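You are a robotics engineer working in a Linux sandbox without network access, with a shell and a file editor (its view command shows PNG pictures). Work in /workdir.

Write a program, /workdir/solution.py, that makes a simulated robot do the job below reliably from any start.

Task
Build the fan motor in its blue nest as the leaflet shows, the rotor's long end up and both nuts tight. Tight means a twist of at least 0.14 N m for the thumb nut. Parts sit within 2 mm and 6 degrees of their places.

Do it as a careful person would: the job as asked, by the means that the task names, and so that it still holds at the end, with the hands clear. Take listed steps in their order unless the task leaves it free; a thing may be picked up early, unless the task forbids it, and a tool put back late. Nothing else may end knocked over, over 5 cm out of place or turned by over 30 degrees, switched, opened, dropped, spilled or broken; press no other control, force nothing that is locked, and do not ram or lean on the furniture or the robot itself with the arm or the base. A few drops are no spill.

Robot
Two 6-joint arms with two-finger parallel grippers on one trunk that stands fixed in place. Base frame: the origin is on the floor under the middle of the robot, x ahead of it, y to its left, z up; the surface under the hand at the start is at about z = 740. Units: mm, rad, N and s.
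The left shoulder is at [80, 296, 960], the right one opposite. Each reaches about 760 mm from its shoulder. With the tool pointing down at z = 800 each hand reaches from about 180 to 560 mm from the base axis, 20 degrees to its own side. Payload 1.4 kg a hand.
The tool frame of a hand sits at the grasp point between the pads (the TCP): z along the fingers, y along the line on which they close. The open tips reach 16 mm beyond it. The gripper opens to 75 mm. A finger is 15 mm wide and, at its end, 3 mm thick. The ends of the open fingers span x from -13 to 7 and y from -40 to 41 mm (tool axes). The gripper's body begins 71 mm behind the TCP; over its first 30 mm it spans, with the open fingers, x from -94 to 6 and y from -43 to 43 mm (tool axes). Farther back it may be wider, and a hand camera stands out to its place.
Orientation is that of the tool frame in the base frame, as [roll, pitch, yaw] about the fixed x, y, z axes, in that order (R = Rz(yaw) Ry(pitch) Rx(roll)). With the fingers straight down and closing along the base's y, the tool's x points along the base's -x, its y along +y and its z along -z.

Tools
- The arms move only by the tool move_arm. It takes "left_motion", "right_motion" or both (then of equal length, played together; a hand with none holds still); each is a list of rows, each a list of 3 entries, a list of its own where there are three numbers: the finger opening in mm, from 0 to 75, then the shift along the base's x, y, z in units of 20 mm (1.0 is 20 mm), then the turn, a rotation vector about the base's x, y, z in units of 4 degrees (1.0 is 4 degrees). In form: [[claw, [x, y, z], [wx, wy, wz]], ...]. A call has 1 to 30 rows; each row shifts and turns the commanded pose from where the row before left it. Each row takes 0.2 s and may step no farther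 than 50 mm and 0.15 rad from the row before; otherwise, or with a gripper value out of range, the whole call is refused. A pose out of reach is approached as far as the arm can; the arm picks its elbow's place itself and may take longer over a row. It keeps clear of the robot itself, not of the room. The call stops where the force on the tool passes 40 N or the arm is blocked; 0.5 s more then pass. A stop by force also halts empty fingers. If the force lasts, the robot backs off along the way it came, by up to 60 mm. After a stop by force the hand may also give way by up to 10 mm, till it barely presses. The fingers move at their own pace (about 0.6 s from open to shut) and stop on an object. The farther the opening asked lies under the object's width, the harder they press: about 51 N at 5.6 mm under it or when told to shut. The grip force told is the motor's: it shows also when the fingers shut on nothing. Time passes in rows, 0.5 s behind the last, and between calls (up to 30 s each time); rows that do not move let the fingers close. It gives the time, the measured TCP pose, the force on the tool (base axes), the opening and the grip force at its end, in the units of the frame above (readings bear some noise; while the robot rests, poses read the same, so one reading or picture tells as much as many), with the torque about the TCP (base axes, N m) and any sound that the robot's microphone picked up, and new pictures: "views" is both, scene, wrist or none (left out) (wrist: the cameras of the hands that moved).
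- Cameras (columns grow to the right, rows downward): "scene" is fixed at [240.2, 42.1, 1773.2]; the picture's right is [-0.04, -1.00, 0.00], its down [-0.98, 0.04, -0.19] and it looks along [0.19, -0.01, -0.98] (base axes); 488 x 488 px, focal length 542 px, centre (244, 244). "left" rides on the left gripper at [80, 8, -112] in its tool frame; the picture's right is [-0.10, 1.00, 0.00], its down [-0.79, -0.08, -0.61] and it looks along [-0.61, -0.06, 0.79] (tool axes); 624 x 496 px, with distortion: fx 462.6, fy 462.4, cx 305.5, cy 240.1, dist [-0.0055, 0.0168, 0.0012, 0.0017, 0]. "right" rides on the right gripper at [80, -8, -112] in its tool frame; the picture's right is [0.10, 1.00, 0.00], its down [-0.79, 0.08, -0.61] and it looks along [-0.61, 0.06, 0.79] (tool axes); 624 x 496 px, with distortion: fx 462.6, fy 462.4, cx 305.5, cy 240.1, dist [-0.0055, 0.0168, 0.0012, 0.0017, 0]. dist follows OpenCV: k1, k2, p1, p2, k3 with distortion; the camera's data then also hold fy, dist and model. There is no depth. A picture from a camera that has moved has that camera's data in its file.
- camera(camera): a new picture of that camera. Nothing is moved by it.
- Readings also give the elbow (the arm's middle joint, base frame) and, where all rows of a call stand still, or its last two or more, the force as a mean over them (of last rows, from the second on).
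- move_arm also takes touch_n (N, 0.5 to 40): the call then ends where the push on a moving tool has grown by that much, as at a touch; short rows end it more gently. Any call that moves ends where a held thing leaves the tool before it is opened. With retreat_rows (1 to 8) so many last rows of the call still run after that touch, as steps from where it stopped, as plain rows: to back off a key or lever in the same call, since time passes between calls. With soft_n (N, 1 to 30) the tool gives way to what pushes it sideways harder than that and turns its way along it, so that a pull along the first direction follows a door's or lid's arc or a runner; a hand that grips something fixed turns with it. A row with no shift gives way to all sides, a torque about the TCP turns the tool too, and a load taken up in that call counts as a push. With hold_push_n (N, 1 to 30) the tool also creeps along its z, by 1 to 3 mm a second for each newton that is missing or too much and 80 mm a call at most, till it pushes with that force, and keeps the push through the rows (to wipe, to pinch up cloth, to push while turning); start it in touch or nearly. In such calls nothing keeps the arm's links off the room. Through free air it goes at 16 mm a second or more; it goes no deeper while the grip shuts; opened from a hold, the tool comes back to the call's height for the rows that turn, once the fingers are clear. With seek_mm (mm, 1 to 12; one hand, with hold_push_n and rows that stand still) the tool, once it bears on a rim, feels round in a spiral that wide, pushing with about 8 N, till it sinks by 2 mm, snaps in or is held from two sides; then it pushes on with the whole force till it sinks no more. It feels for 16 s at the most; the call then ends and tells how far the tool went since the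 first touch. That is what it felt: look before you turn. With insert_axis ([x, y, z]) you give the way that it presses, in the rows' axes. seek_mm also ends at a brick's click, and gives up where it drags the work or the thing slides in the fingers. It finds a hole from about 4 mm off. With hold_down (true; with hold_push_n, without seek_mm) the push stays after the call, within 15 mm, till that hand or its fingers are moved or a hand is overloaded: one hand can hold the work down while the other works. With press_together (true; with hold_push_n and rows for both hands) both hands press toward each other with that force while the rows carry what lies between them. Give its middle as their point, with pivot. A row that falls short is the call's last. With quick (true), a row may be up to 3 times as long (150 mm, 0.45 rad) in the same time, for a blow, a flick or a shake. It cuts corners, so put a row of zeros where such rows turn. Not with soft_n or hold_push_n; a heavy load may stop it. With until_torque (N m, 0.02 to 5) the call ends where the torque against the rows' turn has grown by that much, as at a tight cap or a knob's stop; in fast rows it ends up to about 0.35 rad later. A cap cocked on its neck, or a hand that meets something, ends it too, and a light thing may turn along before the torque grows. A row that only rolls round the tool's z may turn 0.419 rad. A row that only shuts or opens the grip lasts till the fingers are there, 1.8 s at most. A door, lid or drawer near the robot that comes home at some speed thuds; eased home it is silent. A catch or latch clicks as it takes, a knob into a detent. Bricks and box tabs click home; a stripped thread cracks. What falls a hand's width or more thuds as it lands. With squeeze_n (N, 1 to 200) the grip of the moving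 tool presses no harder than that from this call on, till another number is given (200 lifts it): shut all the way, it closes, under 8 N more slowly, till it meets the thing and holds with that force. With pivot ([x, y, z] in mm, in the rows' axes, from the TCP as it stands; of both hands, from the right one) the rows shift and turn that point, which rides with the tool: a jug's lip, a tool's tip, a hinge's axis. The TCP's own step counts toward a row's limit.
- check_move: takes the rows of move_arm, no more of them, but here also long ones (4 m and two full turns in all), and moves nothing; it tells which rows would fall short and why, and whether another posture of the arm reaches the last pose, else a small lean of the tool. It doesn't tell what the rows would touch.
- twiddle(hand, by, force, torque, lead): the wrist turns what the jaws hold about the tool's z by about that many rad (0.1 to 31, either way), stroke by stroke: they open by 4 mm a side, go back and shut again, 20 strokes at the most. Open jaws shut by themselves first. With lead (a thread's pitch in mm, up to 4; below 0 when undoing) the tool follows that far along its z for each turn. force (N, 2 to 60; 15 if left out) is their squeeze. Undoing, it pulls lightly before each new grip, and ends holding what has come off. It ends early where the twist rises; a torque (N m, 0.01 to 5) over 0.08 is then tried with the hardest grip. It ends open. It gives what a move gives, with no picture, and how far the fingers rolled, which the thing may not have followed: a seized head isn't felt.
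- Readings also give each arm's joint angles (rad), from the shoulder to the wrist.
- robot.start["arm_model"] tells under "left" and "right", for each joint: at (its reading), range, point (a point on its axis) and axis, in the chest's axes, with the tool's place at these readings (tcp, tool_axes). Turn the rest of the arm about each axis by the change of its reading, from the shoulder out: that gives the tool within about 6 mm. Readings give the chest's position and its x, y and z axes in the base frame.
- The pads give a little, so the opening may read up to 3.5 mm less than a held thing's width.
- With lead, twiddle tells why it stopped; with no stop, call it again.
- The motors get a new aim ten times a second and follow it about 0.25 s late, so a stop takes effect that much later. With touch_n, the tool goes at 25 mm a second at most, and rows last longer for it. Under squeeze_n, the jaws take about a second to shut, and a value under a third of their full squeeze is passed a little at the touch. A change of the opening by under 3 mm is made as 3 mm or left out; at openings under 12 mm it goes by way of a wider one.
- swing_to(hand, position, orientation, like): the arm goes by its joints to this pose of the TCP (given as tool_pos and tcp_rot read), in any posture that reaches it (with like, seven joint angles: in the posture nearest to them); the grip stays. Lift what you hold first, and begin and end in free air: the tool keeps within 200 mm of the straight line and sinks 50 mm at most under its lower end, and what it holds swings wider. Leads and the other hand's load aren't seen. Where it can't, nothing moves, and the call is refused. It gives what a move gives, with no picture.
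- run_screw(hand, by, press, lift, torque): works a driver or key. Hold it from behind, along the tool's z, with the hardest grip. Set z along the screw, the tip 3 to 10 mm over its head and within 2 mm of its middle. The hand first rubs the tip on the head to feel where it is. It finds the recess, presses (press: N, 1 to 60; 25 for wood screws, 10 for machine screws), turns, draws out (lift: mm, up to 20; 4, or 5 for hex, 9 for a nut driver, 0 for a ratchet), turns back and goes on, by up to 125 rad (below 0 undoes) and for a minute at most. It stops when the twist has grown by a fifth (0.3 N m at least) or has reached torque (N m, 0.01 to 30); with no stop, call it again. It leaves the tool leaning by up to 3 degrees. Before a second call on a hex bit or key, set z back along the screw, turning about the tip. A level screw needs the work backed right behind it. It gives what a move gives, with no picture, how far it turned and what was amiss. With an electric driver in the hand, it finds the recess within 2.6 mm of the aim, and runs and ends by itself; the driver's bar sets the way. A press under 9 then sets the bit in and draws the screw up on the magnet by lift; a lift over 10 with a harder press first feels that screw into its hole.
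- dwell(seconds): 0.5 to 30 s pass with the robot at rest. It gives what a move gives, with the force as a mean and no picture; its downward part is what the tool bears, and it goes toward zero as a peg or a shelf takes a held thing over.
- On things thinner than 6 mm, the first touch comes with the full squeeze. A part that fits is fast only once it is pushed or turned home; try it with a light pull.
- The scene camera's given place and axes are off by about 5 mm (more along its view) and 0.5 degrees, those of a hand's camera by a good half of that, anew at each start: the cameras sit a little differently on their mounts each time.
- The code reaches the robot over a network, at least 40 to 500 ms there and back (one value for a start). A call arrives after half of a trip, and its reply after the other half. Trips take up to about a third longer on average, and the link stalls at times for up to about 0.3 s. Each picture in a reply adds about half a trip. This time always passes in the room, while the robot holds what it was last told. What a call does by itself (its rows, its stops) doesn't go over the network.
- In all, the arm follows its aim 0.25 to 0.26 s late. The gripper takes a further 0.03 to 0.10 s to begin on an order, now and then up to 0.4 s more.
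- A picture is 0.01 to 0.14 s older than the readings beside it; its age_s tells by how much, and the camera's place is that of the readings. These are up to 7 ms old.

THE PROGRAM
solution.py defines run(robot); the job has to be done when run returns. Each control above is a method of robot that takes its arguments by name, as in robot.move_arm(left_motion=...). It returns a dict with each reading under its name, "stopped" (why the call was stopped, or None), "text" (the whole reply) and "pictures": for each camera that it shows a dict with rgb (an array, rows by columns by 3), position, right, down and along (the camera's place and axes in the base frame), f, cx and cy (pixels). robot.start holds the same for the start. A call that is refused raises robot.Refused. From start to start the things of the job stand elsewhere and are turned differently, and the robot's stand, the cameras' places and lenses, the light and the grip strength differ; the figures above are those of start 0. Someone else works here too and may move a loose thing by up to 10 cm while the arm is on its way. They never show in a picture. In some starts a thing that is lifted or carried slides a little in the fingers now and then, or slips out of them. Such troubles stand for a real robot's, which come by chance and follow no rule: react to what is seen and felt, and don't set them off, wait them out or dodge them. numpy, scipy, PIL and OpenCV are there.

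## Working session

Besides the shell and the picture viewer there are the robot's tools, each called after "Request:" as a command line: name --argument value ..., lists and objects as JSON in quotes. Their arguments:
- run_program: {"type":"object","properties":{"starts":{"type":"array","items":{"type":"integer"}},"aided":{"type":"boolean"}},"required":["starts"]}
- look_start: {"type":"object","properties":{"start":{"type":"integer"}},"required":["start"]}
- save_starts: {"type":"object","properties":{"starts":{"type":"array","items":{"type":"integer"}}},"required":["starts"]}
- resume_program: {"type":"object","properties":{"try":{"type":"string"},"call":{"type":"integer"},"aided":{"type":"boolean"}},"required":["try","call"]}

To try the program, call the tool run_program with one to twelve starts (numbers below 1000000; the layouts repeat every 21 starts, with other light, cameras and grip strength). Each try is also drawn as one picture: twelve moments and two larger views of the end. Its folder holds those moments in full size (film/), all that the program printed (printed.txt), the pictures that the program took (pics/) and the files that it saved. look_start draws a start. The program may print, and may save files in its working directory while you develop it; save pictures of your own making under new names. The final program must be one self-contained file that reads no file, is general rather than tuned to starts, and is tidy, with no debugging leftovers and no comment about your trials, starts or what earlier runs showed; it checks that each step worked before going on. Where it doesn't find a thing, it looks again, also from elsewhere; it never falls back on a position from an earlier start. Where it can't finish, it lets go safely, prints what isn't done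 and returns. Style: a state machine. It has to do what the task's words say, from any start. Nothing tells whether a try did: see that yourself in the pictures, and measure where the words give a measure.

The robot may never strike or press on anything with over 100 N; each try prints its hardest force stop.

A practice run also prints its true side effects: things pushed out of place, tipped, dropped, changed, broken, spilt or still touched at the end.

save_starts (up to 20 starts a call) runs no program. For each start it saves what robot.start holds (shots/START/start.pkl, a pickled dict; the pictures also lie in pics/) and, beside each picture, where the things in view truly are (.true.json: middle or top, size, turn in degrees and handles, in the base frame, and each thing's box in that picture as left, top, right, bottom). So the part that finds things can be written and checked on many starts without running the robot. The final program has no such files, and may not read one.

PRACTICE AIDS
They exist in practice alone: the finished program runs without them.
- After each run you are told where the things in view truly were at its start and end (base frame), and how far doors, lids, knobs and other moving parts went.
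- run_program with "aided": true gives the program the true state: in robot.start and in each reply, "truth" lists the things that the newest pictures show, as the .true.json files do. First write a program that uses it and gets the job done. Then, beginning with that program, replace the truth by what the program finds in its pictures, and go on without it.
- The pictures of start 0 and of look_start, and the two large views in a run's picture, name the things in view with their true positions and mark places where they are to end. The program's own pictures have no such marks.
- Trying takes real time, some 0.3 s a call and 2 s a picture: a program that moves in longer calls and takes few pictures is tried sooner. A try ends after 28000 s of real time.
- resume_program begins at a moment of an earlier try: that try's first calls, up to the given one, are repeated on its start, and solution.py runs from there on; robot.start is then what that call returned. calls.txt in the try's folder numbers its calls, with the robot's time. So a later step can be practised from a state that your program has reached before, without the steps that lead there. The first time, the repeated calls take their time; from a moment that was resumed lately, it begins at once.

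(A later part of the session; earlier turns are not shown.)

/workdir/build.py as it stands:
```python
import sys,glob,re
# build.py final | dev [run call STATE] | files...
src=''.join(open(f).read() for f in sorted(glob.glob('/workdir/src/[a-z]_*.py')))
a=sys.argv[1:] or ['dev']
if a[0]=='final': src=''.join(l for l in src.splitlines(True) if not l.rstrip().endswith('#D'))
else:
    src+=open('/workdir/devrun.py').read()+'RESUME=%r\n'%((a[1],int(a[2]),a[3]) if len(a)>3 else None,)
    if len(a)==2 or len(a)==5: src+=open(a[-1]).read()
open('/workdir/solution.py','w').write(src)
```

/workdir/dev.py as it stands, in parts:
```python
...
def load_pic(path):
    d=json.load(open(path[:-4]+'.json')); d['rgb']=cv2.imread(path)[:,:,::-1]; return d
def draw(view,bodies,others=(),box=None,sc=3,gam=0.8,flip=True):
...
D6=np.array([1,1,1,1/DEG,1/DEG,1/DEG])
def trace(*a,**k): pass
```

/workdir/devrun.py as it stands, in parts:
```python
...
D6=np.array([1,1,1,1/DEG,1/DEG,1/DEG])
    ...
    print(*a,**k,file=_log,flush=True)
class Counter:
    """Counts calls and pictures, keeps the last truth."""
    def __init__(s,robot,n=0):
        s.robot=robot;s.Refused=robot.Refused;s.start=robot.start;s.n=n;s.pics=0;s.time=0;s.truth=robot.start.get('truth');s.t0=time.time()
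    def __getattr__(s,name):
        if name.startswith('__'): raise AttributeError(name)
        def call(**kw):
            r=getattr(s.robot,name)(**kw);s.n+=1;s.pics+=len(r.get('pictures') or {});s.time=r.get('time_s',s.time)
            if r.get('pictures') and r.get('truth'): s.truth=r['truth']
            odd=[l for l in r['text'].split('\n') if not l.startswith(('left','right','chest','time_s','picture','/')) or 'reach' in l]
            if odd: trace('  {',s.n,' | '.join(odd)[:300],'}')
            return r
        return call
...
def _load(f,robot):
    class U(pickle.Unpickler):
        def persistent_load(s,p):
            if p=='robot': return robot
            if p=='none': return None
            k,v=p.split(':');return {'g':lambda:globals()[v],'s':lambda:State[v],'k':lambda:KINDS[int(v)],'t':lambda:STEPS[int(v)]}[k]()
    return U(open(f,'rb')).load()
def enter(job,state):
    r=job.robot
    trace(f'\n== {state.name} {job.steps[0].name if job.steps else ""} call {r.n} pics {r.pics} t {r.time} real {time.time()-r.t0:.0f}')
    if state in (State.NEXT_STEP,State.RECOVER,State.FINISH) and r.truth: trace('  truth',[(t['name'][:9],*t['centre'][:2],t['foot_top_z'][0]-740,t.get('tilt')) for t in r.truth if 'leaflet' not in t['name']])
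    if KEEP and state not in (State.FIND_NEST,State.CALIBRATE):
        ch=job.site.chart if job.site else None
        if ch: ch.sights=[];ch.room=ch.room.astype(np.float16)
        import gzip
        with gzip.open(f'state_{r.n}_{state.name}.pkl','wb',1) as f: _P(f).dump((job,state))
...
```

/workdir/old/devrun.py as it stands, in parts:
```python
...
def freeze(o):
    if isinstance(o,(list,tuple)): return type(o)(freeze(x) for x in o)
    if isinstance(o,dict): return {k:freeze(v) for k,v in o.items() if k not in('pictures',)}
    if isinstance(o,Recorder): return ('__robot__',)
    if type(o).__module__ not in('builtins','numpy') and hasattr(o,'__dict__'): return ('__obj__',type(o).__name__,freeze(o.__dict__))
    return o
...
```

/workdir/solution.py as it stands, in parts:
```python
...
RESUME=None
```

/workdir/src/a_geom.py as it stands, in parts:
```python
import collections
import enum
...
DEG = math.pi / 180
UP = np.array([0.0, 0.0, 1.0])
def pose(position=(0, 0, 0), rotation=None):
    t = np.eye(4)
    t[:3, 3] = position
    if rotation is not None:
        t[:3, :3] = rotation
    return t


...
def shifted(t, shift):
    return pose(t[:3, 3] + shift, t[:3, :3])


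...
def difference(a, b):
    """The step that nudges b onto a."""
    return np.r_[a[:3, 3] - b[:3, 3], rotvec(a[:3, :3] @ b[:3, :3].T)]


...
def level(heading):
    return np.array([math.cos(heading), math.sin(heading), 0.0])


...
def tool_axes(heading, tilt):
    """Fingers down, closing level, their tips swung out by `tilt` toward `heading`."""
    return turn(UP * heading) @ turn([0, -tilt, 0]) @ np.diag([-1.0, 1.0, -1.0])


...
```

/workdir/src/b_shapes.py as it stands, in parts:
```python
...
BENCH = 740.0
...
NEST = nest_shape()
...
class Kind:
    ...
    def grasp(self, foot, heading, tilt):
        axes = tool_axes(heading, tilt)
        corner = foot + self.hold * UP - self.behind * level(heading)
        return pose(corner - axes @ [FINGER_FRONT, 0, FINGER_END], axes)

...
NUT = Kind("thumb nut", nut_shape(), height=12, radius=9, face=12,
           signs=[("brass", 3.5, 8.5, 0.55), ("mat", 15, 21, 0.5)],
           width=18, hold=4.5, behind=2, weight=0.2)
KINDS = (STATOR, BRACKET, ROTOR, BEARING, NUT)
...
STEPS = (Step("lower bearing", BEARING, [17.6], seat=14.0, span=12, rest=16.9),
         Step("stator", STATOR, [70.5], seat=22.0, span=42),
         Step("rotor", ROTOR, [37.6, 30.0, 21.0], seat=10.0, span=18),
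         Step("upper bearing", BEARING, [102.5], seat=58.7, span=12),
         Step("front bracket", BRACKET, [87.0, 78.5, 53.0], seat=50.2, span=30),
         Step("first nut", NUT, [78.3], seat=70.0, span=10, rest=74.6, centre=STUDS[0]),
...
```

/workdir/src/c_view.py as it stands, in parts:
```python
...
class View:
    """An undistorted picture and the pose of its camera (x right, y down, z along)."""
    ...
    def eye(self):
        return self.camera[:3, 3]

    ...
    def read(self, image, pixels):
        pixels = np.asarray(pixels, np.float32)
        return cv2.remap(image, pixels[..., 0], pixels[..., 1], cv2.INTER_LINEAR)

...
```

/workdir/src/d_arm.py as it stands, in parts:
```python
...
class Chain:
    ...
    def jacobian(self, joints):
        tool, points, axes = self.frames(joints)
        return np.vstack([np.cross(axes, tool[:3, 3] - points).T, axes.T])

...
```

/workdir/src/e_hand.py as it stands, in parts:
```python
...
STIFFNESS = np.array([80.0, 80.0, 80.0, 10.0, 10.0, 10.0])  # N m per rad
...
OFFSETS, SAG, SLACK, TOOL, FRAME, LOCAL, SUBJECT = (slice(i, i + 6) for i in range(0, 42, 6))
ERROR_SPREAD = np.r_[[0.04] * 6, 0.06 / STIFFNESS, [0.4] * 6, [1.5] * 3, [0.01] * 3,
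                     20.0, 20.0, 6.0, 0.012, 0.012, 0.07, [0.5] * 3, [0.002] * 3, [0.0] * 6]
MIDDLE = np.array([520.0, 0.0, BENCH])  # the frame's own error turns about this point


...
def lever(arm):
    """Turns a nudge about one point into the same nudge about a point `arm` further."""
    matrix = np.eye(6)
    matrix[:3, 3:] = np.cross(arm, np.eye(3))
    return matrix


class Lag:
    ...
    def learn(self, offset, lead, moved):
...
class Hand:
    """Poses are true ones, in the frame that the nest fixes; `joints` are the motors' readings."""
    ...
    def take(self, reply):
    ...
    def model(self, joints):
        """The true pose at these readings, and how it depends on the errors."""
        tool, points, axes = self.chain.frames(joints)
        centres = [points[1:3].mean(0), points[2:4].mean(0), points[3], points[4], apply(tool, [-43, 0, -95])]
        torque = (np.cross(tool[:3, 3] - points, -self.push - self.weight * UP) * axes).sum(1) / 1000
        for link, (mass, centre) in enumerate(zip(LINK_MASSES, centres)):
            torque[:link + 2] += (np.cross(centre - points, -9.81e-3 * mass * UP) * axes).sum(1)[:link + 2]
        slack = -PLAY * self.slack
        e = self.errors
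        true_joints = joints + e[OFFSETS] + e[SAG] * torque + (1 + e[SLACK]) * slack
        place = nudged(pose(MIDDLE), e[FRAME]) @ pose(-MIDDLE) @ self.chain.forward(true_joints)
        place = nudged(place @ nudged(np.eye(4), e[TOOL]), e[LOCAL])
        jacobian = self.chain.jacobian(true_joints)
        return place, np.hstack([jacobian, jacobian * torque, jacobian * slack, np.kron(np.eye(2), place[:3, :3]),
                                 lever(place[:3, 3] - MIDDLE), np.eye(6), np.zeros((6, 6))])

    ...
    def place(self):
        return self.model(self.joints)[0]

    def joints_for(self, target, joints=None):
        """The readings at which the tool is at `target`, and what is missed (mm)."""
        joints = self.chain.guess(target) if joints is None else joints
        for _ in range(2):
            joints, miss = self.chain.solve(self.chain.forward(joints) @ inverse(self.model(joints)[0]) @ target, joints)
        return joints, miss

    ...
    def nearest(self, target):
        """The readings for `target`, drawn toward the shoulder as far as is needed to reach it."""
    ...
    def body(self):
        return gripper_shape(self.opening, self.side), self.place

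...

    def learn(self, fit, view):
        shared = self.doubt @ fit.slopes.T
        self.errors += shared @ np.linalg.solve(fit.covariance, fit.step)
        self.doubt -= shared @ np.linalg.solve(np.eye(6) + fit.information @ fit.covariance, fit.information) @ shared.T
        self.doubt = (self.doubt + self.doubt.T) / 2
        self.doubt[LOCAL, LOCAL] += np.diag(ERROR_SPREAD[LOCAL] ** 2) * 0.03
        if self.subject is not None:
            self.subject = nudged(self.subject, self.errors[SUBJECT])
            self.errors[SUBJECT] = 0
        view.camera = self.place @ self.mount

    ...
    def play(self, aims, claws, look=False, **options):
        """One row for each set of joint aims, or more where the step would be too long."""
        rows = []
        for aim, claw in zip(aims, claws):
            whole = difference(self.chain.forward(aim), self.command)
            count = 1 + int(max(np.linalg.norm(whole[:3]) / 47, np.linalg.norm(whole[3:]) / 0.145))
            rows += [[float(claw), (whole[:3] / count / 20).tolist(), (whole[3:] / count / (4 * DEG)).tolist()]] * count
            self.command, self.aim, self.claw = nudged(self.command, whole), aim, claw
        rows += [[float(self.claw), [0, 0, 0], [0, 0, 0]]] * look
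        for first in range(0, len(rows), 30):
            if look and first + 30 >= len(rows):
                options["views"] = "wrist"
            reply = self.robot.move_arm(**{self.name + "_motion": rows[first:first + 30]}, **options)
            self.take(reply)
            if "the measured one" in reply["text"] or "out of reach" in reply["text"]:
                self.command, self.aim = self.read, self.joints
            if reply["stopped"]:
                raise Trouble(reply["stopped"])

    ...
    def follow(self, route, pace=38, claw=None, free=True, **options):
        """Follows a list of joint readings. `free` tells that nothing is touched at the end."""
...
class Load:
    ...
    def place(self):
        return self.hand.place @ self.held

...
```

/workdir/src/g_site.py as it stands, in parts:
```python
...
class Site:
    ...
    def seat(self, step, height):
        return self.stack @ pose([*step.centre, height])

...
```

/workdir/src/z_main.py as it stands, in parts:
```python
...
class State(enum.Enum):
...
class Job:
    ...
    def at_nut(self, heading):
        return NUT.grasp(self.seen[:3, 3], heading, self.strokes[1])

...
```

```bash
cd /workdir && cat > st.py <<'E'
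from dev import *
import gzip
exec(open('/workdir/devrun.py').read().split('def enter')[0].replace('def trace','def trace_'))
def state(run,call,name=None):
    f=glob.glob(f'/workdir/runs/{run}*/state_{call}_{name or "*"}.pkl')[0];open('/tmp/_st.pkl','wb').write(gzip.open(f).read())
    class U(pickle.Unpickler):
        def find_class(s,m,n): return globals()[n] if n in globals() and not m.startswith(('numpy','collections','builtins')) else super().find_class(m,n)
        def persistent_load(s,p):
            if p in('robot','none'): return None
            k,v=p.split(':');return {'g':lambda:globals()[v],'s':lambda:State[v],'k':lambda:KINDS[int(v)],'t':lambda:STEPS[int(v)]}[k]()
    return U(open('/tmp/_st.pkl','rb')).load()[0]
E
cat > a1.py <<'E'
from st import *
for c in (20,28,56,118,135,152,182,196,298,319,326,359,374,385,390,395):
    j=state('031',c);h=j.hands[0]
    print(c,'droop',h.lag.values[:,0]*1e3,'fric',h.lag.values[:,1]*1e3,'q',h.joints,'q-aim',(h.joints-h.aim)*1e3)
E
python a1.py
```

```text
20 droop [ 5.59  3.49 -0.93 -3.14 12.61  8.84] fric [6.11 8.3  4.22 4.75 6.74 3.38] q [-0.52  0.11  1.7   1.23  1.58 -0.01] q-aim [11.79 -5.1   2.14 -7.58  6.23 -6.63]
28 droop [-0.14  3.47 -3.16  4.63  3.41  5.92] fric [ 6.85 11.17  8.44  6.4   6.9   2.56] q [ 0.03  0.32  2.34  0.11  1.55 -0.02] q-aim [-0.55 18.35  4.6  -1.3   0.13  3.54]
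56 droop [  2.06   5.75 -10.26   4.41  -9.63   1.23] fric [ 6.25 11.05  9.1   8.22  8.68  5.21] q [0.42 0.99 1.17 0.61 1.57 0.  ] q-aim [  2.64 -15.08 -23.06  26.76 -18.77  -1.21]
118 droop [ 0.65  5.91 -7.41  3.6  -3.75 -1.7 ] fric [ 7.77 18.3  10.81  3.95  7.75  5.67] q [-0.03  0.91  1.3   0.62  1.42 -0.43] q-aim [-0.16 57.   11.49 13.42 -0.6  -1.29]
135 droop [-0.53 11.57 -0.1   1.48 -7.62 -1.22] fric [ 2.76 17.94  7.03  2.9   7.47  3.8 ] q [0.43 0.95 1.2  0.65 1.68 0.43] q-aim [  0.14 -16.34 -17.64   6.19  -9.42  -8.29]
152 droop [ -4.85   9.04 -18.57   9.41  -5.44  -0.44] fric [ 9.36 17.69  5.57  5.25  3.89  2.25] q [0.23 1.12 0.74 0.63 1.55 0.  ] q-aim [-0.76 40.37 -8.15 23.42 -4.68 -0.77]
182 droop [-2.87  1.25 -0.23  3.24 -0.07  2.07] fric [ 4.83 13.68  9.22  4.93  5.46  5.66] q [ 0.14  0.61  1.87  0.29  1.56 -0.01] q-aim [-1.15 15.87  8.4  -1.57 -0.37  1.  ]
196 droop [-0.37  3.17  3.12 -1.29 -2.34  3.45] fric [ 3.71 13.48 13.78  8.46  5.83  4.99] q [0.42 0.89 1.03 0.83 1.56 0.  ] q-aim [ -0.85 -55.31 -38.4   -6.33  -4.42  -1.45]
298 droop [ 3.49  2.93 -5.12  4.69 -0.5  -1.14] fric [ 9.38 13.82  9.13  6.97  4.11  3.65] q [ 0.75  0.68  1.72  0.37  1.52 -0.04] q-aim [ 5.   21.08  7.97 -0.11 -0.06 -0.35]
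319 droop [ 7.45  6.15 -5.59  2.91 -3.19 -2.13] fric [ 5.71 14.03  5.96  2.75  4.45  1.4 ] q [-0.52  0.11  1.72  1.22  1.58 -0.01] q-aim [ 13.43  -3.76 -10.84   4.96   3.38  -1.18]
326 droop [-0.17 11.76 -8.48 11.14 -0.89 -3.46] fric [ 7.61 15.1  13.2   6.79  5.44  1.72] q [0.65 1.28 0.53 0.95 1.55 0.  ] q-aim [  2.07  37.13 -42.26  20.66   0.91  -5.98]
359 droop [ -2.1   21.85 -32.13  20.1   -3.43  -1.2 ] fric [ 4.47  9.36 16.84  9.43  6.8   3.14] q [0.45 1.08 0.74 0.93 1.56 0.01] q-aim [ -1.61   8.25 -57.01  34.49  -7.47  -2.78]
374 droop [ -2.1   25.14 -39.13  24.49  -3.4   -4.06] fric [ 4.47 12.33 17.83  5.25  6.7   3.85] q [0.45 1.11 0.67 0.98 1.55 0.01] q-aim [ -1.26  35.25 -78.96  43.63   2.92  -0.08]
385 droop [  5.34   1.58 -11.34  16.64  -2.23   0.32] fric [ 7.17 12.5  19.45  4.07  2.97  6.58] q [0.47 1.27 0.34 1.27 1.83 1.05] q-aim [ -1.72 -21.61  24.92 -19.18  -5.18  -6.33]
390 droop [  1.59  11.17 -10.2   14.22  -2.54  -0.83] fric [ 6.78 11.54 21.04  8.91  2.38  1.75] q [0.44 1.03 0.69 1.02 1.55 0.02] q-aim [ -5.23  15.21 -44.48  23.29  -0.26   4.48]
395 droop [  2.55  15.6  -10.55  19.91  -4.8   -3.19] fric [ 9.94  9.93 21.1  13.82  2.87  3.32] q [0.44 1.01 0.7  1.02 1.58 0.1 ] q-aim [ -7.5   16.01 -58.02  35.32  -7.76  -6.49]
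```

```bash
cd /workdir && cat tile.py | head -20; ls runs/031_start63/pics/*.png | tail -16 | tr '\n' ' '; python tile.py tmp/a.png 4 0.7 1 $(ls runs/031_start63/pics/*.png | tail -16 | head -12)
```

```text
import sys,cv2,numpy as np
# tile.py out cols scale rot files...
out,cols,sc,rot=sys.argv[1],int(sys.argv[2]),float(sys.argv[3]),int(sys.argv[4])
ims=[]
for f in sys.argv[5:]:
    im=cv2.imread(f)
    if rot and 'scene' not in f: im=im[::-1,::-1]
    im=cv2.resize(im,(int(624*sc),int(496*sc)),interpolation=cv2.INTER_CUBIC if sc>1 else cv2.INTER_AREA).copy()
    cv2.putText(im,f.split('/')[-1][:-4],(4,14),0,0.5,(0,255,255),1)
    ims.append(im)
while len(ims)%cols: ims.append(np.zeros_like(ims[0]))
cv2.imwrite(out,np.vstack([np.hstack(ims[i:i+cols]) for i in range(0,len(ims),cols)]))
runs/031_start63/pics/432_left.png runs/031_start63/pics/433_left.png runs/031_start63/pics/437_left.png runs/031_start63/pics/440_left.png runs/031_start63/pics/442_left.png runs/031_start63/pics/446_left.png runs/031_start63/pics/448_left.png runs/031_start63/pics/451_left.png runs/031_start63/pics/453_left.png runs/031_start63/pics/456_left.png runs/031_start63/pics/458_left.png runs/031_start63/pics/462_left.png runs/031_start63/pics/464_left.png runs/031_start63/pics/467_left.png runs/031_start63/pics/470_left.png runs/031_start63/pics/473_left.png 
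```

View /workdir/tmp/a.png

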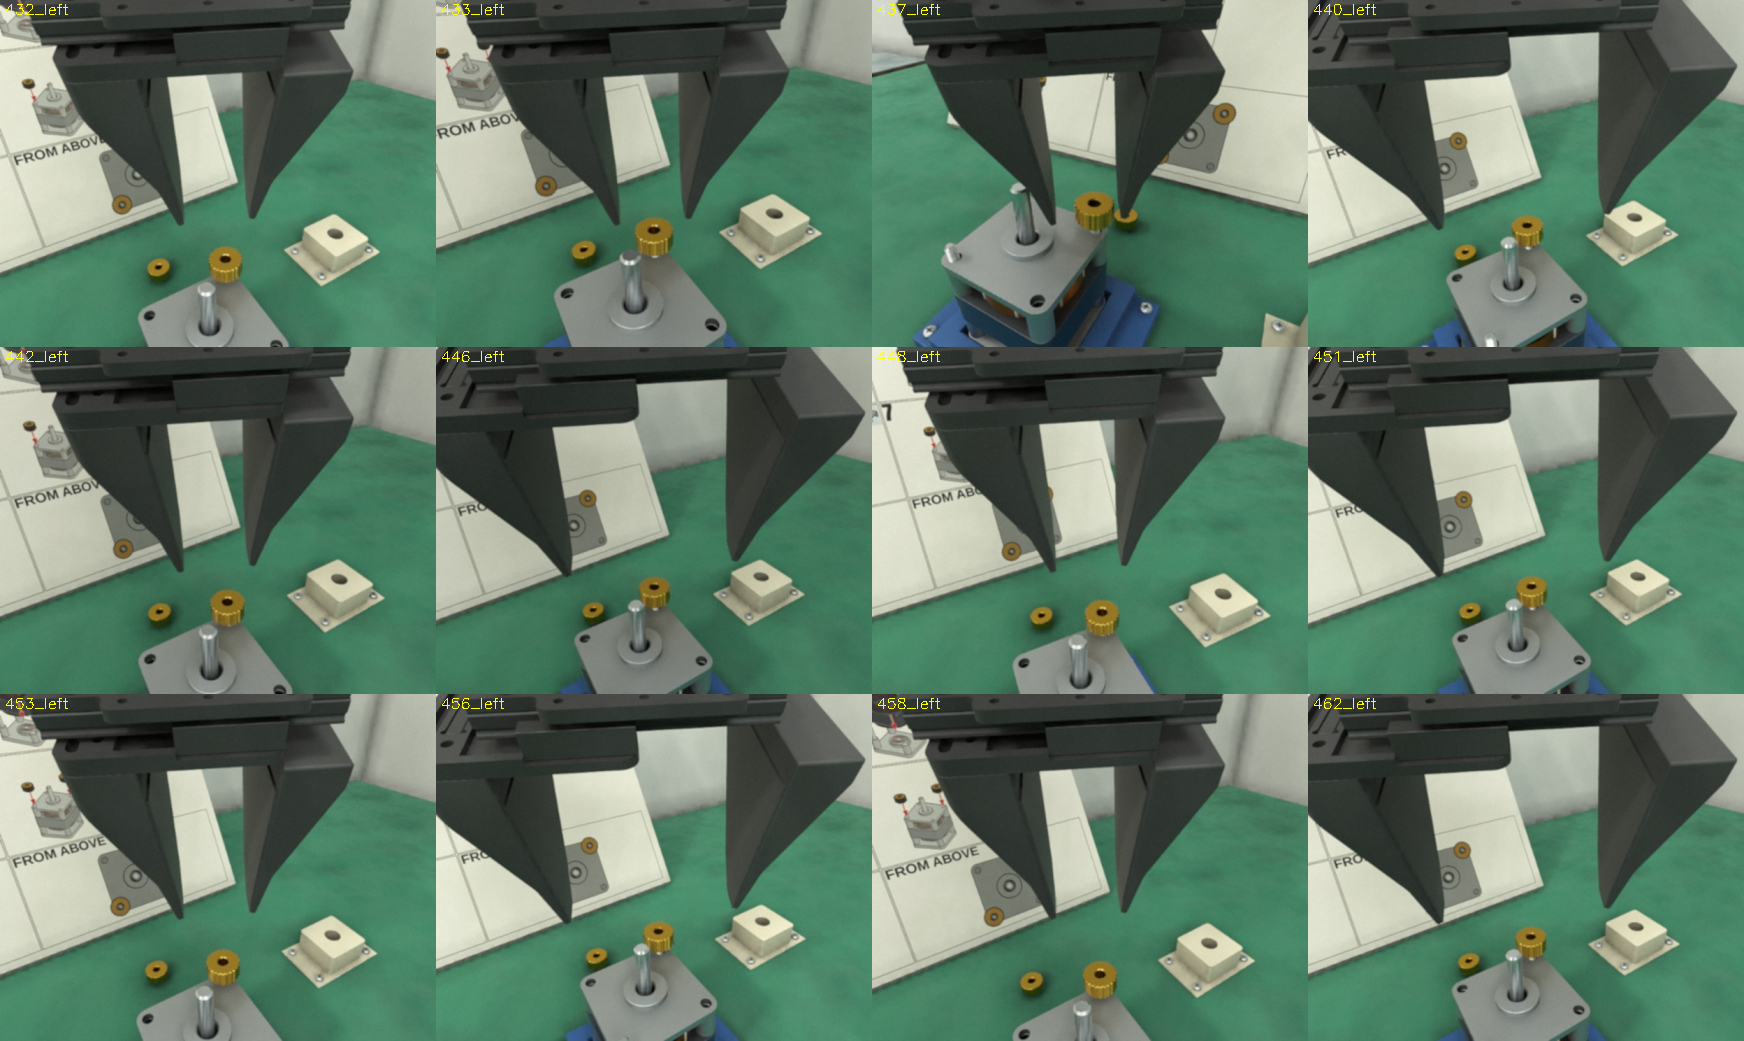

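```bash
cd /workdir && grep -l "seek_mm" old/*.py exp1.py runs/*/solution.py | head; grep -n "seek_mm\|hold_push_n\|soft_n\|twiddle" old/*.py exp1.py | cut -c1-200 | head -20; ls runs | tr '\n' ' '
```

```text
runs/013_start0/solution.py
002_start1 003_start0 004_start9 005_start0 005_start2 005_start4 006_start2 007_start0 008_start0 009_start0 010_start0 011_start0 012_start0 013_start0 014_start0 015_start0 016_start0 017_start0 018_start0 019_start0 020_start0 021_start0 022_start0 023_start0 024_start0 025_start0 026_start0 027_start0 028_start22 028_start23 028_start24 028_start25 028_start26 028_start27 028_start28 028_start29 028_start30 028_start31 028_start32 028_start33 029_start21 029_start22 029_start23 029_start24 029_start25 029_start26 029_start27 029_start28 029_start29 029_start30 029_start31 030_start43 030_start46 030_start47 030_start48 030_start50 030_start51 030_start52 030_start55 031_start63 
```

```bash
cd /workdir && cat > a2.py <<'E'
from st import *
j=state('031',385);h=j.hands[0];s=j.site
v=View(load_pic('runs/031_start63/pics/437_left.png'));v.camera=h.place@h.mount
print(h.joints,h.errors[:6]/DEG,h.errors[TOOL],h.errors[FRAME],h.errors[LOCAL]*D6)
print('miss',difference(h.place,j.at_nut(j.strokes[2][0]))*D6)
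print(h.joints_for(j.at_nut(j.strokes[2][0])),h.joints_for(NUT.grasp(s.seat(j.step,70)[:3,3],j.strokes[2][0],j.strokes[1])))
cv2.imwrite('tmp/a.png',draw(v,[(NEST,s.nest),(s.built,s.stack),(NUT.shape,j.seen),h.body()],box=[0,0,624,496],sc=2))
E
python a2.py
```

```text
[0.47 1.27 0.34 1.27 1.83 1.05] [-13.21   1.06  -1.63   3.69   0.67  -0.31] [-2.13 -1.57 -0.73 -0.    0.   -0.  ] [ -62.15 -108.86    4.22   -0.     -0.01   -0.24] [-0.9   0.66 -0.2   0.06  0.06 -0.01]
miss [11.9  -9.04  6.27 -1.15 -1.81 -0.24]
(array([0.47, 1.16, 0.59, 1.18, 1.83, 1.05]), 0.0005038006970338602) (array([0.47, 1.15, 0.62, 1.16, 1.83, 1.05]), 0.0006593376965820585)
```

View /workdir/tmp/a.png

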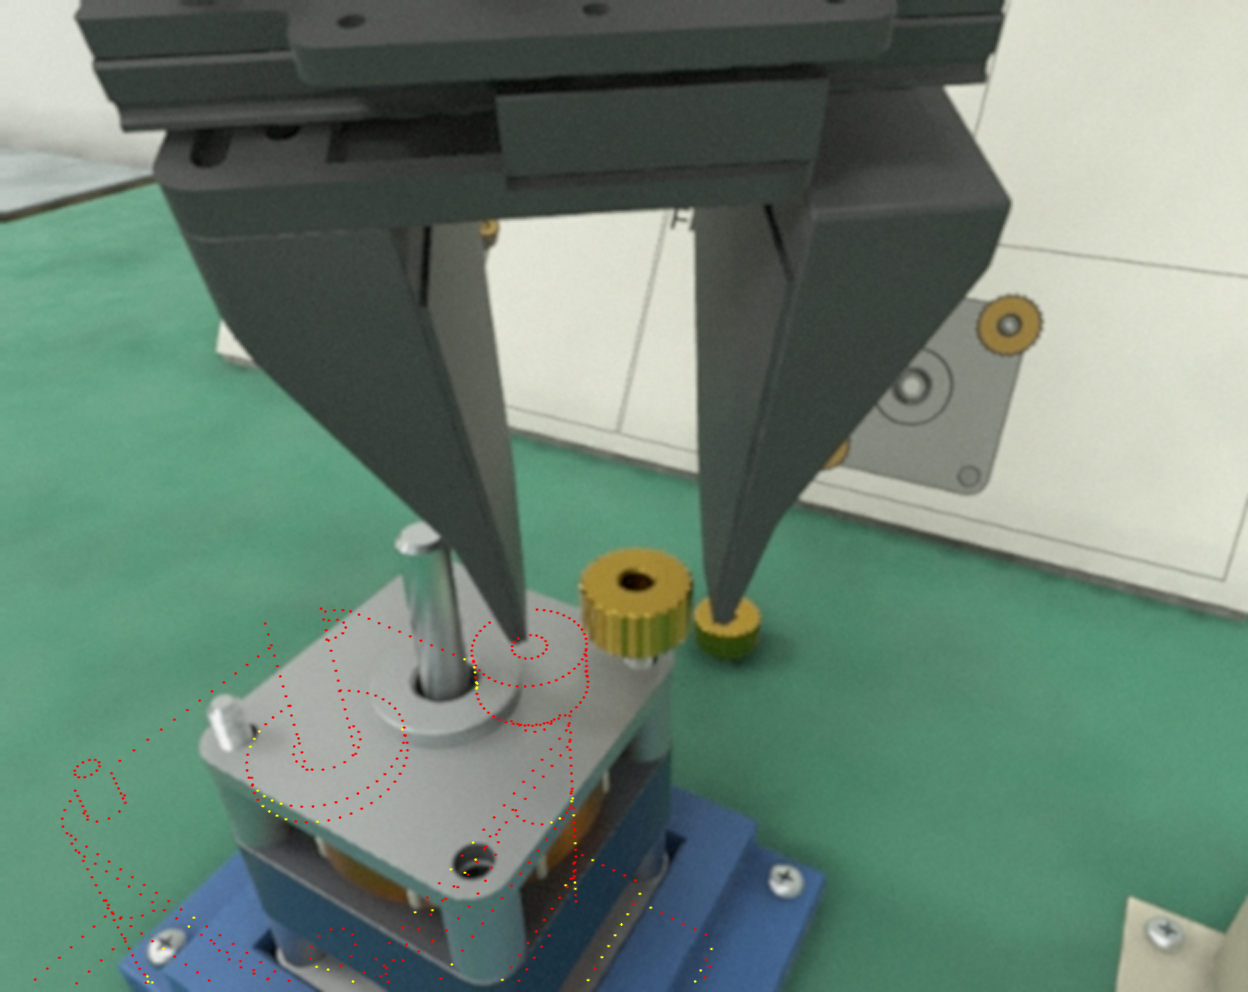

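```bash
cd /workdir && grep -n -B3 -A12 "seek_mm" runs/013_start0/solution.py | cut -c1-220 | head -50; tail -c 2500 runs/013_start0/printed.txt; ls runs/013_start0; grep -n "measured one" -r runs/*/printed.txt runs/*/log.txt | head -3 | cut -c1-500
```

```text
979-        L.go(shifted(goal,UP*20)@inverse(held),pace=15,look=True);held=observe(L,N,name,held)
980-        L.go(shifted(goal,[*off,6])@inverse(held),pace=8,look=True);held=observe(L,N,name,held)
981-        print(off,'from',difference(L.place@held,goal)*D6,L.last)
982:        t0=L.reply['time_s'];st=L.play([L.aim]*3,look=True,hold_push_n=8,seek_mm=4,insert_axis=[0,0,-1])
983-        print(st,[l for l in L.reply['text'].split('\n') if not l.startswith(('left_','right_','chest'))])
984-        held=observe(L,N,name,held)
985-        print('  to',difference(L.place@held,goal)*D6,L.last,L.reply['left_ft_force'],'stack',difference(L.subject,N)*D6,'e',(L.joints-L.aim)*1e3)
986-        L.command=L.read;L.aim=L.joints
(2, 0) from [-0.15  0.24  5.17  0.07  0.15 -0.27] (0.95, 0.89, 0.97)
None ['time_s: 84.3', "left joints allow a turn about the tool's z of: [1.745, -2.443]", 'the left tool went since the first touch: [0.3, 0.0, -0.8]']
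  to [ 0.3  -0.39 -0.55 -3.8  -3.84 -0.46] (0.32, 0.5, 0.89) [-1.0, -0.3, 10.8] stack [-0.23 -0.33 -0.07  0.03 -0.03  0.12] e [  -7.71  -70.92  149.95 -184.    -28.1     4.12]
(0, 0) from [ 0.91 -0.34  3.21 -0.67 -0.68 -0.3 ] (0.96, 0.9, 0.9)
None ['time_s: 104.8', "left joints allow a turn about the tool's z of: [1.745, -2.443]", 'the left tool went since the first touch: [0.2, 0.2, -0.2]']
  to [ 1.47 -0.48  2.61 -1.12 -1.31 -0.49] (1.0, 0.89, 0.86) [0.8, -1.4, 11.5] stack [ 0.43  0.27 -0.08  0.01 -0.16  0.04] e [-14.8    0.59  42.13 -42.62 -15.97 -21.7 ]
(-1.5, 1.5) from [-0.25  0.93  3.29 -0.22 -0.59  0.25] (0.97, 0.92, 0.83)
None ['time_s: 125.4', "left joints allow a turn about the tool's z of: [1.745, -2.443]", 'the left tool went since the first touch: [0.4, -0.2, -0.1]']
  to [ 0.47  0.21  2.68 -1.6  -1.82 -1.16] (0.98, 0.87, 0.86) [2.5, -1.7, 12.5] stack [-0.26  0.36 -0.21  0.   -0.2   0.02] e [-12.71  -3.23  73.96 -82.49  -8.04 -18.51]
(0, -2) from [ 0.26  0.45  3.46 -0.43 -0.42  0.44] (0.96, 0.89, 0.87)
None ['time_s: 146.3', "left joints allow a turn about the tool's z of: [1.745, -2.443]", 'the left tool went since the first touch: [0.0, 0.2, -0.1]']
  to [ 0.55  0.14  2.7  -1.42 -0.88  0.14] (0.88, 0.86, 0.88) [-1.7, -2.9, 11.7] stack [-0.28  0.42 -0.16  0.08 -0.15 -0.04] e [-19.32  18.22  63.54 -67.95 -22.48 -14.81]
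calls.pkl
calls.txt
film
film.png
pics
printed.txt
solution.py
runs/003_start0/printed.txt:164:stopped (left hand): the force on the tool passed its limit at 52 N (the readings are from after the stop); the commanded pose is now the measured one
runs/027_start0/printed.txt:1:0.1 stopped in row 3 (left hand): the torque grew by the amount asked; the commanded pose is now the measured one 50.0 (-0.096, array([-3. ,  2.7, -3. ])) 16.8 71.0 ['stopped in row 3 (left hand): the torque grew by the amount asked; the commanded pose is now the measured one']
runs/027_start0/printed.txt:11:0.3 stopped in row 10 (left hand): the held thing left the tool; the commanded pose is now the measured one 22.7 (-0.022, array([0.8, 0.4, 0.6])) 0.0 9.0 ['stopped in row 10 (left hand): the held thing left the tool; the commanded pose is now the measured one']
```

```bash
cd /workdir && python - <<'E'
import re
p='src/e_hand.py';s=open(p).read()
s=s.replace("""ERROR_SPREAD = np.r_[[0.04] * 6, 0.06 / STIFFNESS, [0.4] * 6, [1.5] * 3, [0.01] * 3,
                     20.0, 20.0, 6.0, 0.012, 0.012, 0.07, [0.5] * 3, [0.002] * 3, [0.0] * 6]
MIDDLE = np.array([520.0, 0.0, BENCH])  # the frame's own error turns about this point
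""","""ERROR_SPREAD = np.r_[0.0, [0.04] * 5, 0.06 / STIFFNESS, [0.4] * 6, [1.5] * 3, 0.01, 0.01, 0.0,
                     25.0, 25.0, 6.0, 0.012, 0.012, 0.08, [0.5] * 3, [0.002] * 3, [0.0] * 6]
MIDDLE = np.array([520.0, 0.0, BENCH])  # the frame's own error turns about this point
""")
s=s.replace("lever(place[:3, 3] - MIDDLE), np.eye(6)","lever(place[:3, 3] - MIDDLE - e[FRAME][:3]), np.eye(6)")
s=s.replace("""            self.take(reply)
            if "the measured""","""            self.take(reply)
            record("move", self, aims=np.array(aims), options=options)  #D
            if "the measured""")
s=s.replace("""    def learn(self, fit, view):
""","""    def learn(self, fit, view):
        record("fit", self, fit=fit)  #D
""")
open(p,'w').write(s)
p='devrun.py';s=open(p).read()
s=s.replace("class Counter:","""_rec=None
def record(what,h,**k):
    global _rec
    if _rec is None: _rec=open('rec.pkl','wb')
    if 'fit' in k:
        f=k.pop('fit');k.update(place=f.place,information=f.information,agreement=f.agreement,step=f.step,loose=bool(f.slopes[0,36]),errors=h.errors.copy())
    r=h.reply
    pickle.dump(dict(what=what,n=h.robot.n,hand=h.name,joints=h.joints,slack=h.slack,weight=h.weight,push=h.push,aim=h.aim,command=h.command,read=h.read,tool=h.place,lag=h.lag.values.copy(),
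        force=r[h.name+'_ft_force'],torque=r[h.name+'_torque'],opening=h.opening,time=r.get('time_s'),text=r.get('text'),**k),_rec);_rec.flush()
class Counter:""")
open(p,'w').write(s)
p='dev.py';s=open(p).read()
s+="""def record(*a,**k): pass
def records(run):
    f=open(glob.glob(f'/workdir/runs/{run}*/rec.pkl')[0],'rb');R=[]
    while True:
        try: R.append(pickle.load(f))
        except EOFError: return R
"""
open(p,'w').write(s)
E
sed -i "s/.replace('def trace','def trace_')/.replace('def trace','def trace_').replace('def record','def record_')/" st.py
cat > x1.py <<'E'

def run(robot):
    rb=Counter(robot,0 if not RESUME else RESUME[1])
    if RESUME:
        import gzip,glob
        f=glob.glob(f'/workdir/runs/{RESUME[0]}/state_{RESUME[1]}_{RESUME[2]}.pkl')[0];open('/tmp/_s.pkl','wb').write(gzip.open(f).read())
        job,state=_load('/tmp/_s.pkl',rb);h=job.hands[0]
    else: h=Hand(rb,'left')
    h.errors[:]=0;h.lag.values[:]=0;h.lag.learn=lambda *a:None;h.weight=0
    def at(r,z,tilt,hd=-5): return pose(h.chain.points[0]*[1,1,0]+r*level(hd*DEG)+z*UP,tool_axes(hd*DEG,tilt*DEG))
    h.follow([h.nearest(shifted(h.place,60*UP))])
    for r,tilt in ((380,18),(440,18),(480,18),(510,18),(535,18),(535,30),(570,30)):
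        q=h.joints_for(at(r,880,tilt))[0];out=[]
        for sg in (1,-1):
            h.follow([q-sg*np.array([.05,.05,.08,.06,.05,.05])]);h.follow([q],pace=6);out.append(h.joints-h.aim)
        trace(r,tilt,q,'droop',(out[0]+out[1])*500,'fric',(out[1]-out[0])*500,'cart',(h.chain.jacobian(q)@(out[0]+out[1])/2)*D6)
E
python build.py dev x1.py
```

```text
(no output)
```

Request:
run_program --starts '[63]' --aided true

```text
start 63: the program crashed; ended at 0 s after 0 calls; force stops 0; side effects: none; picture: runs/032_start63/film.png
truly, at the start (base frame, mm): ball bearing middle [375.0, 290.0, 743.0], turned 59.0 degrees; ball bearing middle [471.0, 242.0, 743.0], turned 153.0 degrees; wound stator middle [564.0, 305.0, 758.0], turned -24.0 degrees; rotor middle [667.0, 159.0, 786.0], turned -28.0 degrees; front motor bracket middle [454.0, -231.0, 752.0], turned 71.0 degrees; thumb nut middle [640.0, 85.0, 746.0], turned -143.0 degrees; thumb nut middle [513.0, -36.0, 746.0], turned 20.0 degrees; rear motor bracket middle [535.0, 90.0, 783.0], turned -90.0 degrees
truly, at the end (base frame, mm): ball bearing middle [375.0, 290.0, 743.0], turned 59.0 degrees; ball bearing middle [471.0, 242.0, 743.0], turned 153.0 degrees; wound stator middle [564.0, 305.0, 758.0], turned -24.0 degrees; rotor middle [667.0, 159.0, 786.0], turned -28.0 degrees; front motor bracket middle [454.0, -231.0, 752.0], turned 71.0 degrees; thumb nut middle [640.0, 85.0, 746.0], turned -143.0 degrees; thumb nut middle [513.0, -36.0, 746.0], turned 20.0 degrees; rear motor bracket middle [535.0, 90.0, 783.0], turned -90.0 degrees
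Traceback (most recent call last):
  File "solution.py", line 2057, in run
    h.follow([h.nearest(shifted(h.place,60*UP))])
              ~~~~~~~~~^^^^^^^^^^^^^^^^^^^^^^^^
  File "solution.py", line 865, in nearest
    raise Trouble(f"a pose is out of the {self.name} arm's reach")
<run_path>.Trouble: a pose is out of the left arm's reach
```

```bash
cd /workdir && cat runs/032_start63/log.txt; python build.py dev 031_start63 319 PICK x1.py
```

```text
cat: runs/032_start63/log.txt: No such file or directory
```

Request:
resume_program --try "031_start63" --call 319 --aided true

```text
start 63: the program crashed; ended at 655 s after 0 calls; force stops 0; side effects: none; picture: runs/033_start63/film.png
truly, at the start (base frame, mm): ball bearing middle [375.0, 290.0, 743.0], turned 59.0 degrees; ball bearing middle [471.0, 242.0, 743.0], turned 153.0 degrees; wound stator middle [564.0, 305.0, 758.0], turned -24.0 degrees; rotor middle [667.0, 159.0, 786.0], turned -28.0 degrees; front motor bracket middle [454.0, -231.0, 752.0], turned 71.0 degrees; thumb nut middle [640.0, 85.0, 746.0], turned -143.0 degrees; thumb nut middle [513.0, -36.0, 746.0], turned 20.0 degrees; rear motor bracket middle [535.0, 90.0, 783.0], turned -90.0 degrees
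truly, at the end (base frame, mm): ball bearing middle [535.0, 90.0, 757.0], turned 35.0 degrees; ball bearing middle [535.0, 90.0, 803.0], turned 141.0 degrees; wound stator middle [534.0, 91.0, 780.0], turned 0.0 degrees; rotor middle [535.0, 90.0, 796.0], turned -39.0 degrees; front motor bracket middle [535.0, 90.0, 802.0], turned 180.0 degrees; thumb nut middle [640.0, 85.0, 746.0], turned -143.0 degrees; thumb nut middle [513.0, -36.0, 746.0], turned 20.0 degrees
Traceback (most recent call last):
  File "solution.py", line 2057, in run
    h.follow([h.nearest(shifted(h.place,60*UP))])
              ~~~~~~~~~^^^^^^^^^^^^^^^^^^^^^^^^
  File "solution.py", line 865, in nearest
    raise Trouble(f"a pose is out of the {self.name} arm's reach")
<run_path>.Trouble: a pose is out of the left arm's reach
```

```bash
cd /workdir && ls runs | tail -2; cat runs/033*/log.txt
```

```text
032_start63
033_start63
cat: 'runs/033*/log.txt': No such file or directory
```

```bash
cd /workdir && sed -i '/h.follow(\[h.nearest/d' x1.py && python build.py dev 031_start63 319 PICK x1.py
```

```text
(no output)
```

Request:
resume_program --try "031_start63" --call 319 --aided true

```text
start 63: the program ran to its end; ended at 717 s after 28 calls; force stops 0; side effects: none; picture: runs/034_start63/film.png
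truly, at the start (base frame, mm): ball bearing middle [375.0, 290.0, 743.0], turned 59.0 degrees; ball bearing middle [471.0, 242.0, 743.0], turned 153.0 degrees; wound stator middle [564.0, 305.0, 758.0], turned -24.0 degrees; rotor middle [667.0, 159.0, 786.0], turned -28.0 degrees; front motor bracket middle [454.0, -231.0, 752.0], turned 71.0 degrees; thumb nut middle [640.0, 85.0, 746.0], turned -143.0 degrees; thumb nut middle [513.0, -36.0, 746.0], turned 20.0 degrees; rear motor bracket middle [535.0, 90.0, 783.0], turned -90.0 degrees
truly, at the end (base frame, mm): wound stator middle [534.0, 91.0, 780.0], turned 0.0 degrees; rotor middle [535.0, 90.0, 796.0], turned -39.0 degrees; front motor bracket middle [535.0, 90.0, 802.0], turned 180.0 degrees; thumb nut middle [640.0, 85.0, 746.0], turned -143.0 degrees; thumb nut middle [513.0, -36.0, 746.0], turned 20.0 degrees; motor leaflet middle [810.0, 169.0, 873.0], turned -88.0 degrees; rear motor bracket middle [535.0, 90.0, 783.0], turned -90.0 degrees
```

```bash
cd /workdir && cat runs/034*/log.txt; python build.py dev x1.py
```

```text
380 18 [ 0.09  0.35  1.81  0.67  1.57 -0.  ] droop [  2.46   5.84 -12.52   8.53  -0.83   1.23] fric [ 6.68 14.77  4.4   5.99  7.85  9.57] cart [ 1.47 -1.27  1.   -0.06  0.11 -0.09]
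440 18 [0.09 0.57 1.48 0.78 1.57 0.  ] droop [ -0.11   8.53 -13.87  13.58  -3.16   1.76] fric [ 4.84 15.74  8.97  3.44  7.03  6.18] cart [ 0.17 -0.57 -0.18 -0.16  0.49  0.05]
480 18 [0.09 0.74 1.21 0.89 1.57 0.  ] droop [ 1.14  4.98 -7.58  7.43 -3.12  0.77] fric [ 5.18 16.52  5.41  5.93  6.83  4.66] cart [-0.21 -1.09 -0.39 -0.16  0.29 -0.08]
510 18 [0.09 0.89 0.93 1.   1.57 0.  ] droop [  3.2   11.42 -26.15  13.73  -0.13   4.21] fric [ 7.85 19.25  0.4  10.75 10.65  7.2 ] cart [ 2.02 -2.03  1.4  -0.09 -0.05  0.04]
535 18 [0.09 1.08 0.57 1.17 1.57 0.  ] droop [  2.64  31.3  -61.98  37.15  -1.62   1.42] fric [  5.33  14.9  -27.28  18.68   9.04   7.65] cart [ 0.96 -1.84  0.14 -0.08  0.38 -0.1 ]
535 30 [0.09 0.77 1.2  0.65 1.57 0.  ] droop [  1.69  12.08 -21.37  13.08  -2.45   2.  ] fric [ 6.5  16.71  0.88  6.12  9.58  6.51] cart [ 1.65 -1.55 -0.21 -0.16  0.23 -0.07]
570 30 [0.09 0.96 0.86 0.8  1.57 0.  ] droop [  0.2   18.76 -30.87  15.55  -1.89  -1.01] fric [ 6.05 12.41  4.51  0.07  6.86  5.09] cart [ 2.05 -0.57 -1.27 -0.05  0.2  -0.12]
```

Request:
run_program --starts '[63]' --aided true

```text
start 63: the program ran to its end; ended at 62 s after 28 calls; force stops 0; side effects: none; picture: runs/035_start63/film.png
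truly, at the start (base frame, mm): ball bearing middle [375.0, 290.0, 743.0], turned 59.0 degrees; ball bearing middle [471.0, 242.0, 743.0], turned 153.0 degrees; wound stator middle [564.0, 305.0, 758.0], turned -24.0 degrees; rotor middle [667.0, 159.0, 786.0], turned -28.0 degrees; front motor bracket middle [454.0, -231.0, 752.0], turned 71.0 degrees; thumb nut middle [640.0, 85.0, 746.0], turned -143.0 degrees; thumb nut middle [513.0, -36.0, 746.0], turned 20.0 degrees; rear motor bracket middle [535.0, 90.0, 783.0], turned -90.0 degrees
truly, at the end (base frame, mm): ball bearing middle [375.0, 290.0, 743.0], turned 59.0 degrees; ball bearing middle [471.0, 242.0, 743.0], turned 153.0 degrees; wound stator middle [564.0, 305.0, 758.0], turned -24.0 degrees; rotor middle [667.0, 159.0, 786.0], turned -28.0 degrees; front motor bracket middle [454.0, -231.0, 752.0], turned 71.0 degrees; thumb nut middle [640.0, 85.0, 746.0], turned -143.0 degrees; thumb nut middle [513.0, -36.0, 746.0], turned 20.0 degrees; motor leaflet middle [810.0, 169.0, 873.0], turned -88.0 degrees; rear motor bracket middle [535.0, 90.0, 783.0], turned -90.0 degrees
```

```bash
cd /workdir && cat runs/035*/log.txt
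```

```text
380 18 [ 0.09  0.35  1.81  0.67  1.57 -0.  ] droop [ 2.89  0.43  4.22 -2.32  2.11  4.38] fric [ 3.86 10.81  3.33  9.44  5.67  4.38] cart [-0.94 -0.86 -1.22  0.05  0.13  0.11]
440 18 [0.09 0.57 1.48 0.78 1.57 0.  ] droop [ 0.04  2.85  0.29 -2.92 -1.48  1.4 ] fric [ 6.23 16.46  7.89  5.74  9.63  9.78] cart [ 0.36 -0.36 -1.18 -0.1   0.02  0.05]
480 18 [0.09 0.74 1.21 0.89 1.57 0.  ] droop [ 0.67  3.64  1.03 -0.93  1.56  4.04] fric [ 5.26 14.11  8.06  7.98  7.1   5.04] cart [-0.37 -0.21 -1.93  0.03  0.21  0.21]
510 18 [0.09 0.89 0.94 1.   1.57 0.  ] droop [-1.28 -2.45 -5.81 -2.02 -2.46 -0.89] fric [ 7.64 16.12 -7.69 10.52  9.54  7.12] cart [ 2.13  0.09  2.92 -0.17 -0.58 -0.02]
535 18 [0.09 1.08 0.57 1.17 1.57 0.  ] droop [ 0.1  -3.75 16.31 -9.19  1.69  1.03] fric [ 6.58 12.12  1.9   6.55  7.17  6.89] cart [-0.78  0.25 -2.36  0.09  0.19  0.08]
535 30 [0.09 0.77 1.2  0.65 1.57 0.  ] droop [-1.28  8.4  -5.14  3.01  0.04 -2.26] fric [ 5.62 14.69 11.37  1.41  8.41  6.09] cart [ 0.09  0.79 -2.87  0.1   0.35 -0.04]
570 30 [0.09 0.96 0.86 0.8  1.57 0.  ] droop [-0.95  2.81  4.06  1.69 -0.02 -1.11] fric [ 5.36 19.35  1.84  5.14  6.81  5.32] cart [-1.5   0.72 -3.04  0.07  0.49 -0.  ]
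```

```bash
cd /workdir && for r in 019 020 021 022 023 024 025; do echo "=== $r"; ls runs/${r}*/ | tr '\n' ' '; wc -l runs/${r}*/printed.txt; done; grep -n "102.5" old/exp*.py | cut -c1-250
```

```text
=== 019
calls.pkl calls.txt film film.png pics printed.txt solution.py state_ro2.pkl state_ro3.pkl 23 runs/019_start0/printed.txt
=== 020
calls.pkl calls.txt film film.png pics printed.txt shots.pkl solution.py state_b2.pkl state_ro4.pkl 29 runs/020_start0/printed.txt
=== 021
calls.pkl calls.txt film film.png pics printed.txt solution.py state_b2dn.pkl state_b2on.pkl 20 runs/021_start0/printed.txt
=== 022
calls.pkl calls.txt film film.png pics printed.txt solution.py state_br.pkl state_br2.pkl state_br3.pkl 39 runs/022_start0/printed.txt
=== 023
calls.pkl calls.txt film film.png pics printed.txt solution.py state_n1.pkl 37 runs/023_start0/printed.txt
=== 024
calls.pkl calls.txt film film.png pics printed.txt solution.py state_n2.pkl state_n3.pkl 19 runs/024_start0/printed.txt
=== 025
calls.pkl calls.txt film film.png pics printed.txt solution.py state_n3_17.pkl state_n3_18.pkl state_n3_19.pkl state_n3_20.pkl state_n3_21.pkl state_n3_22.pkl state_n3_23.pkl 55 runs/025_start0/printed.txt
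```

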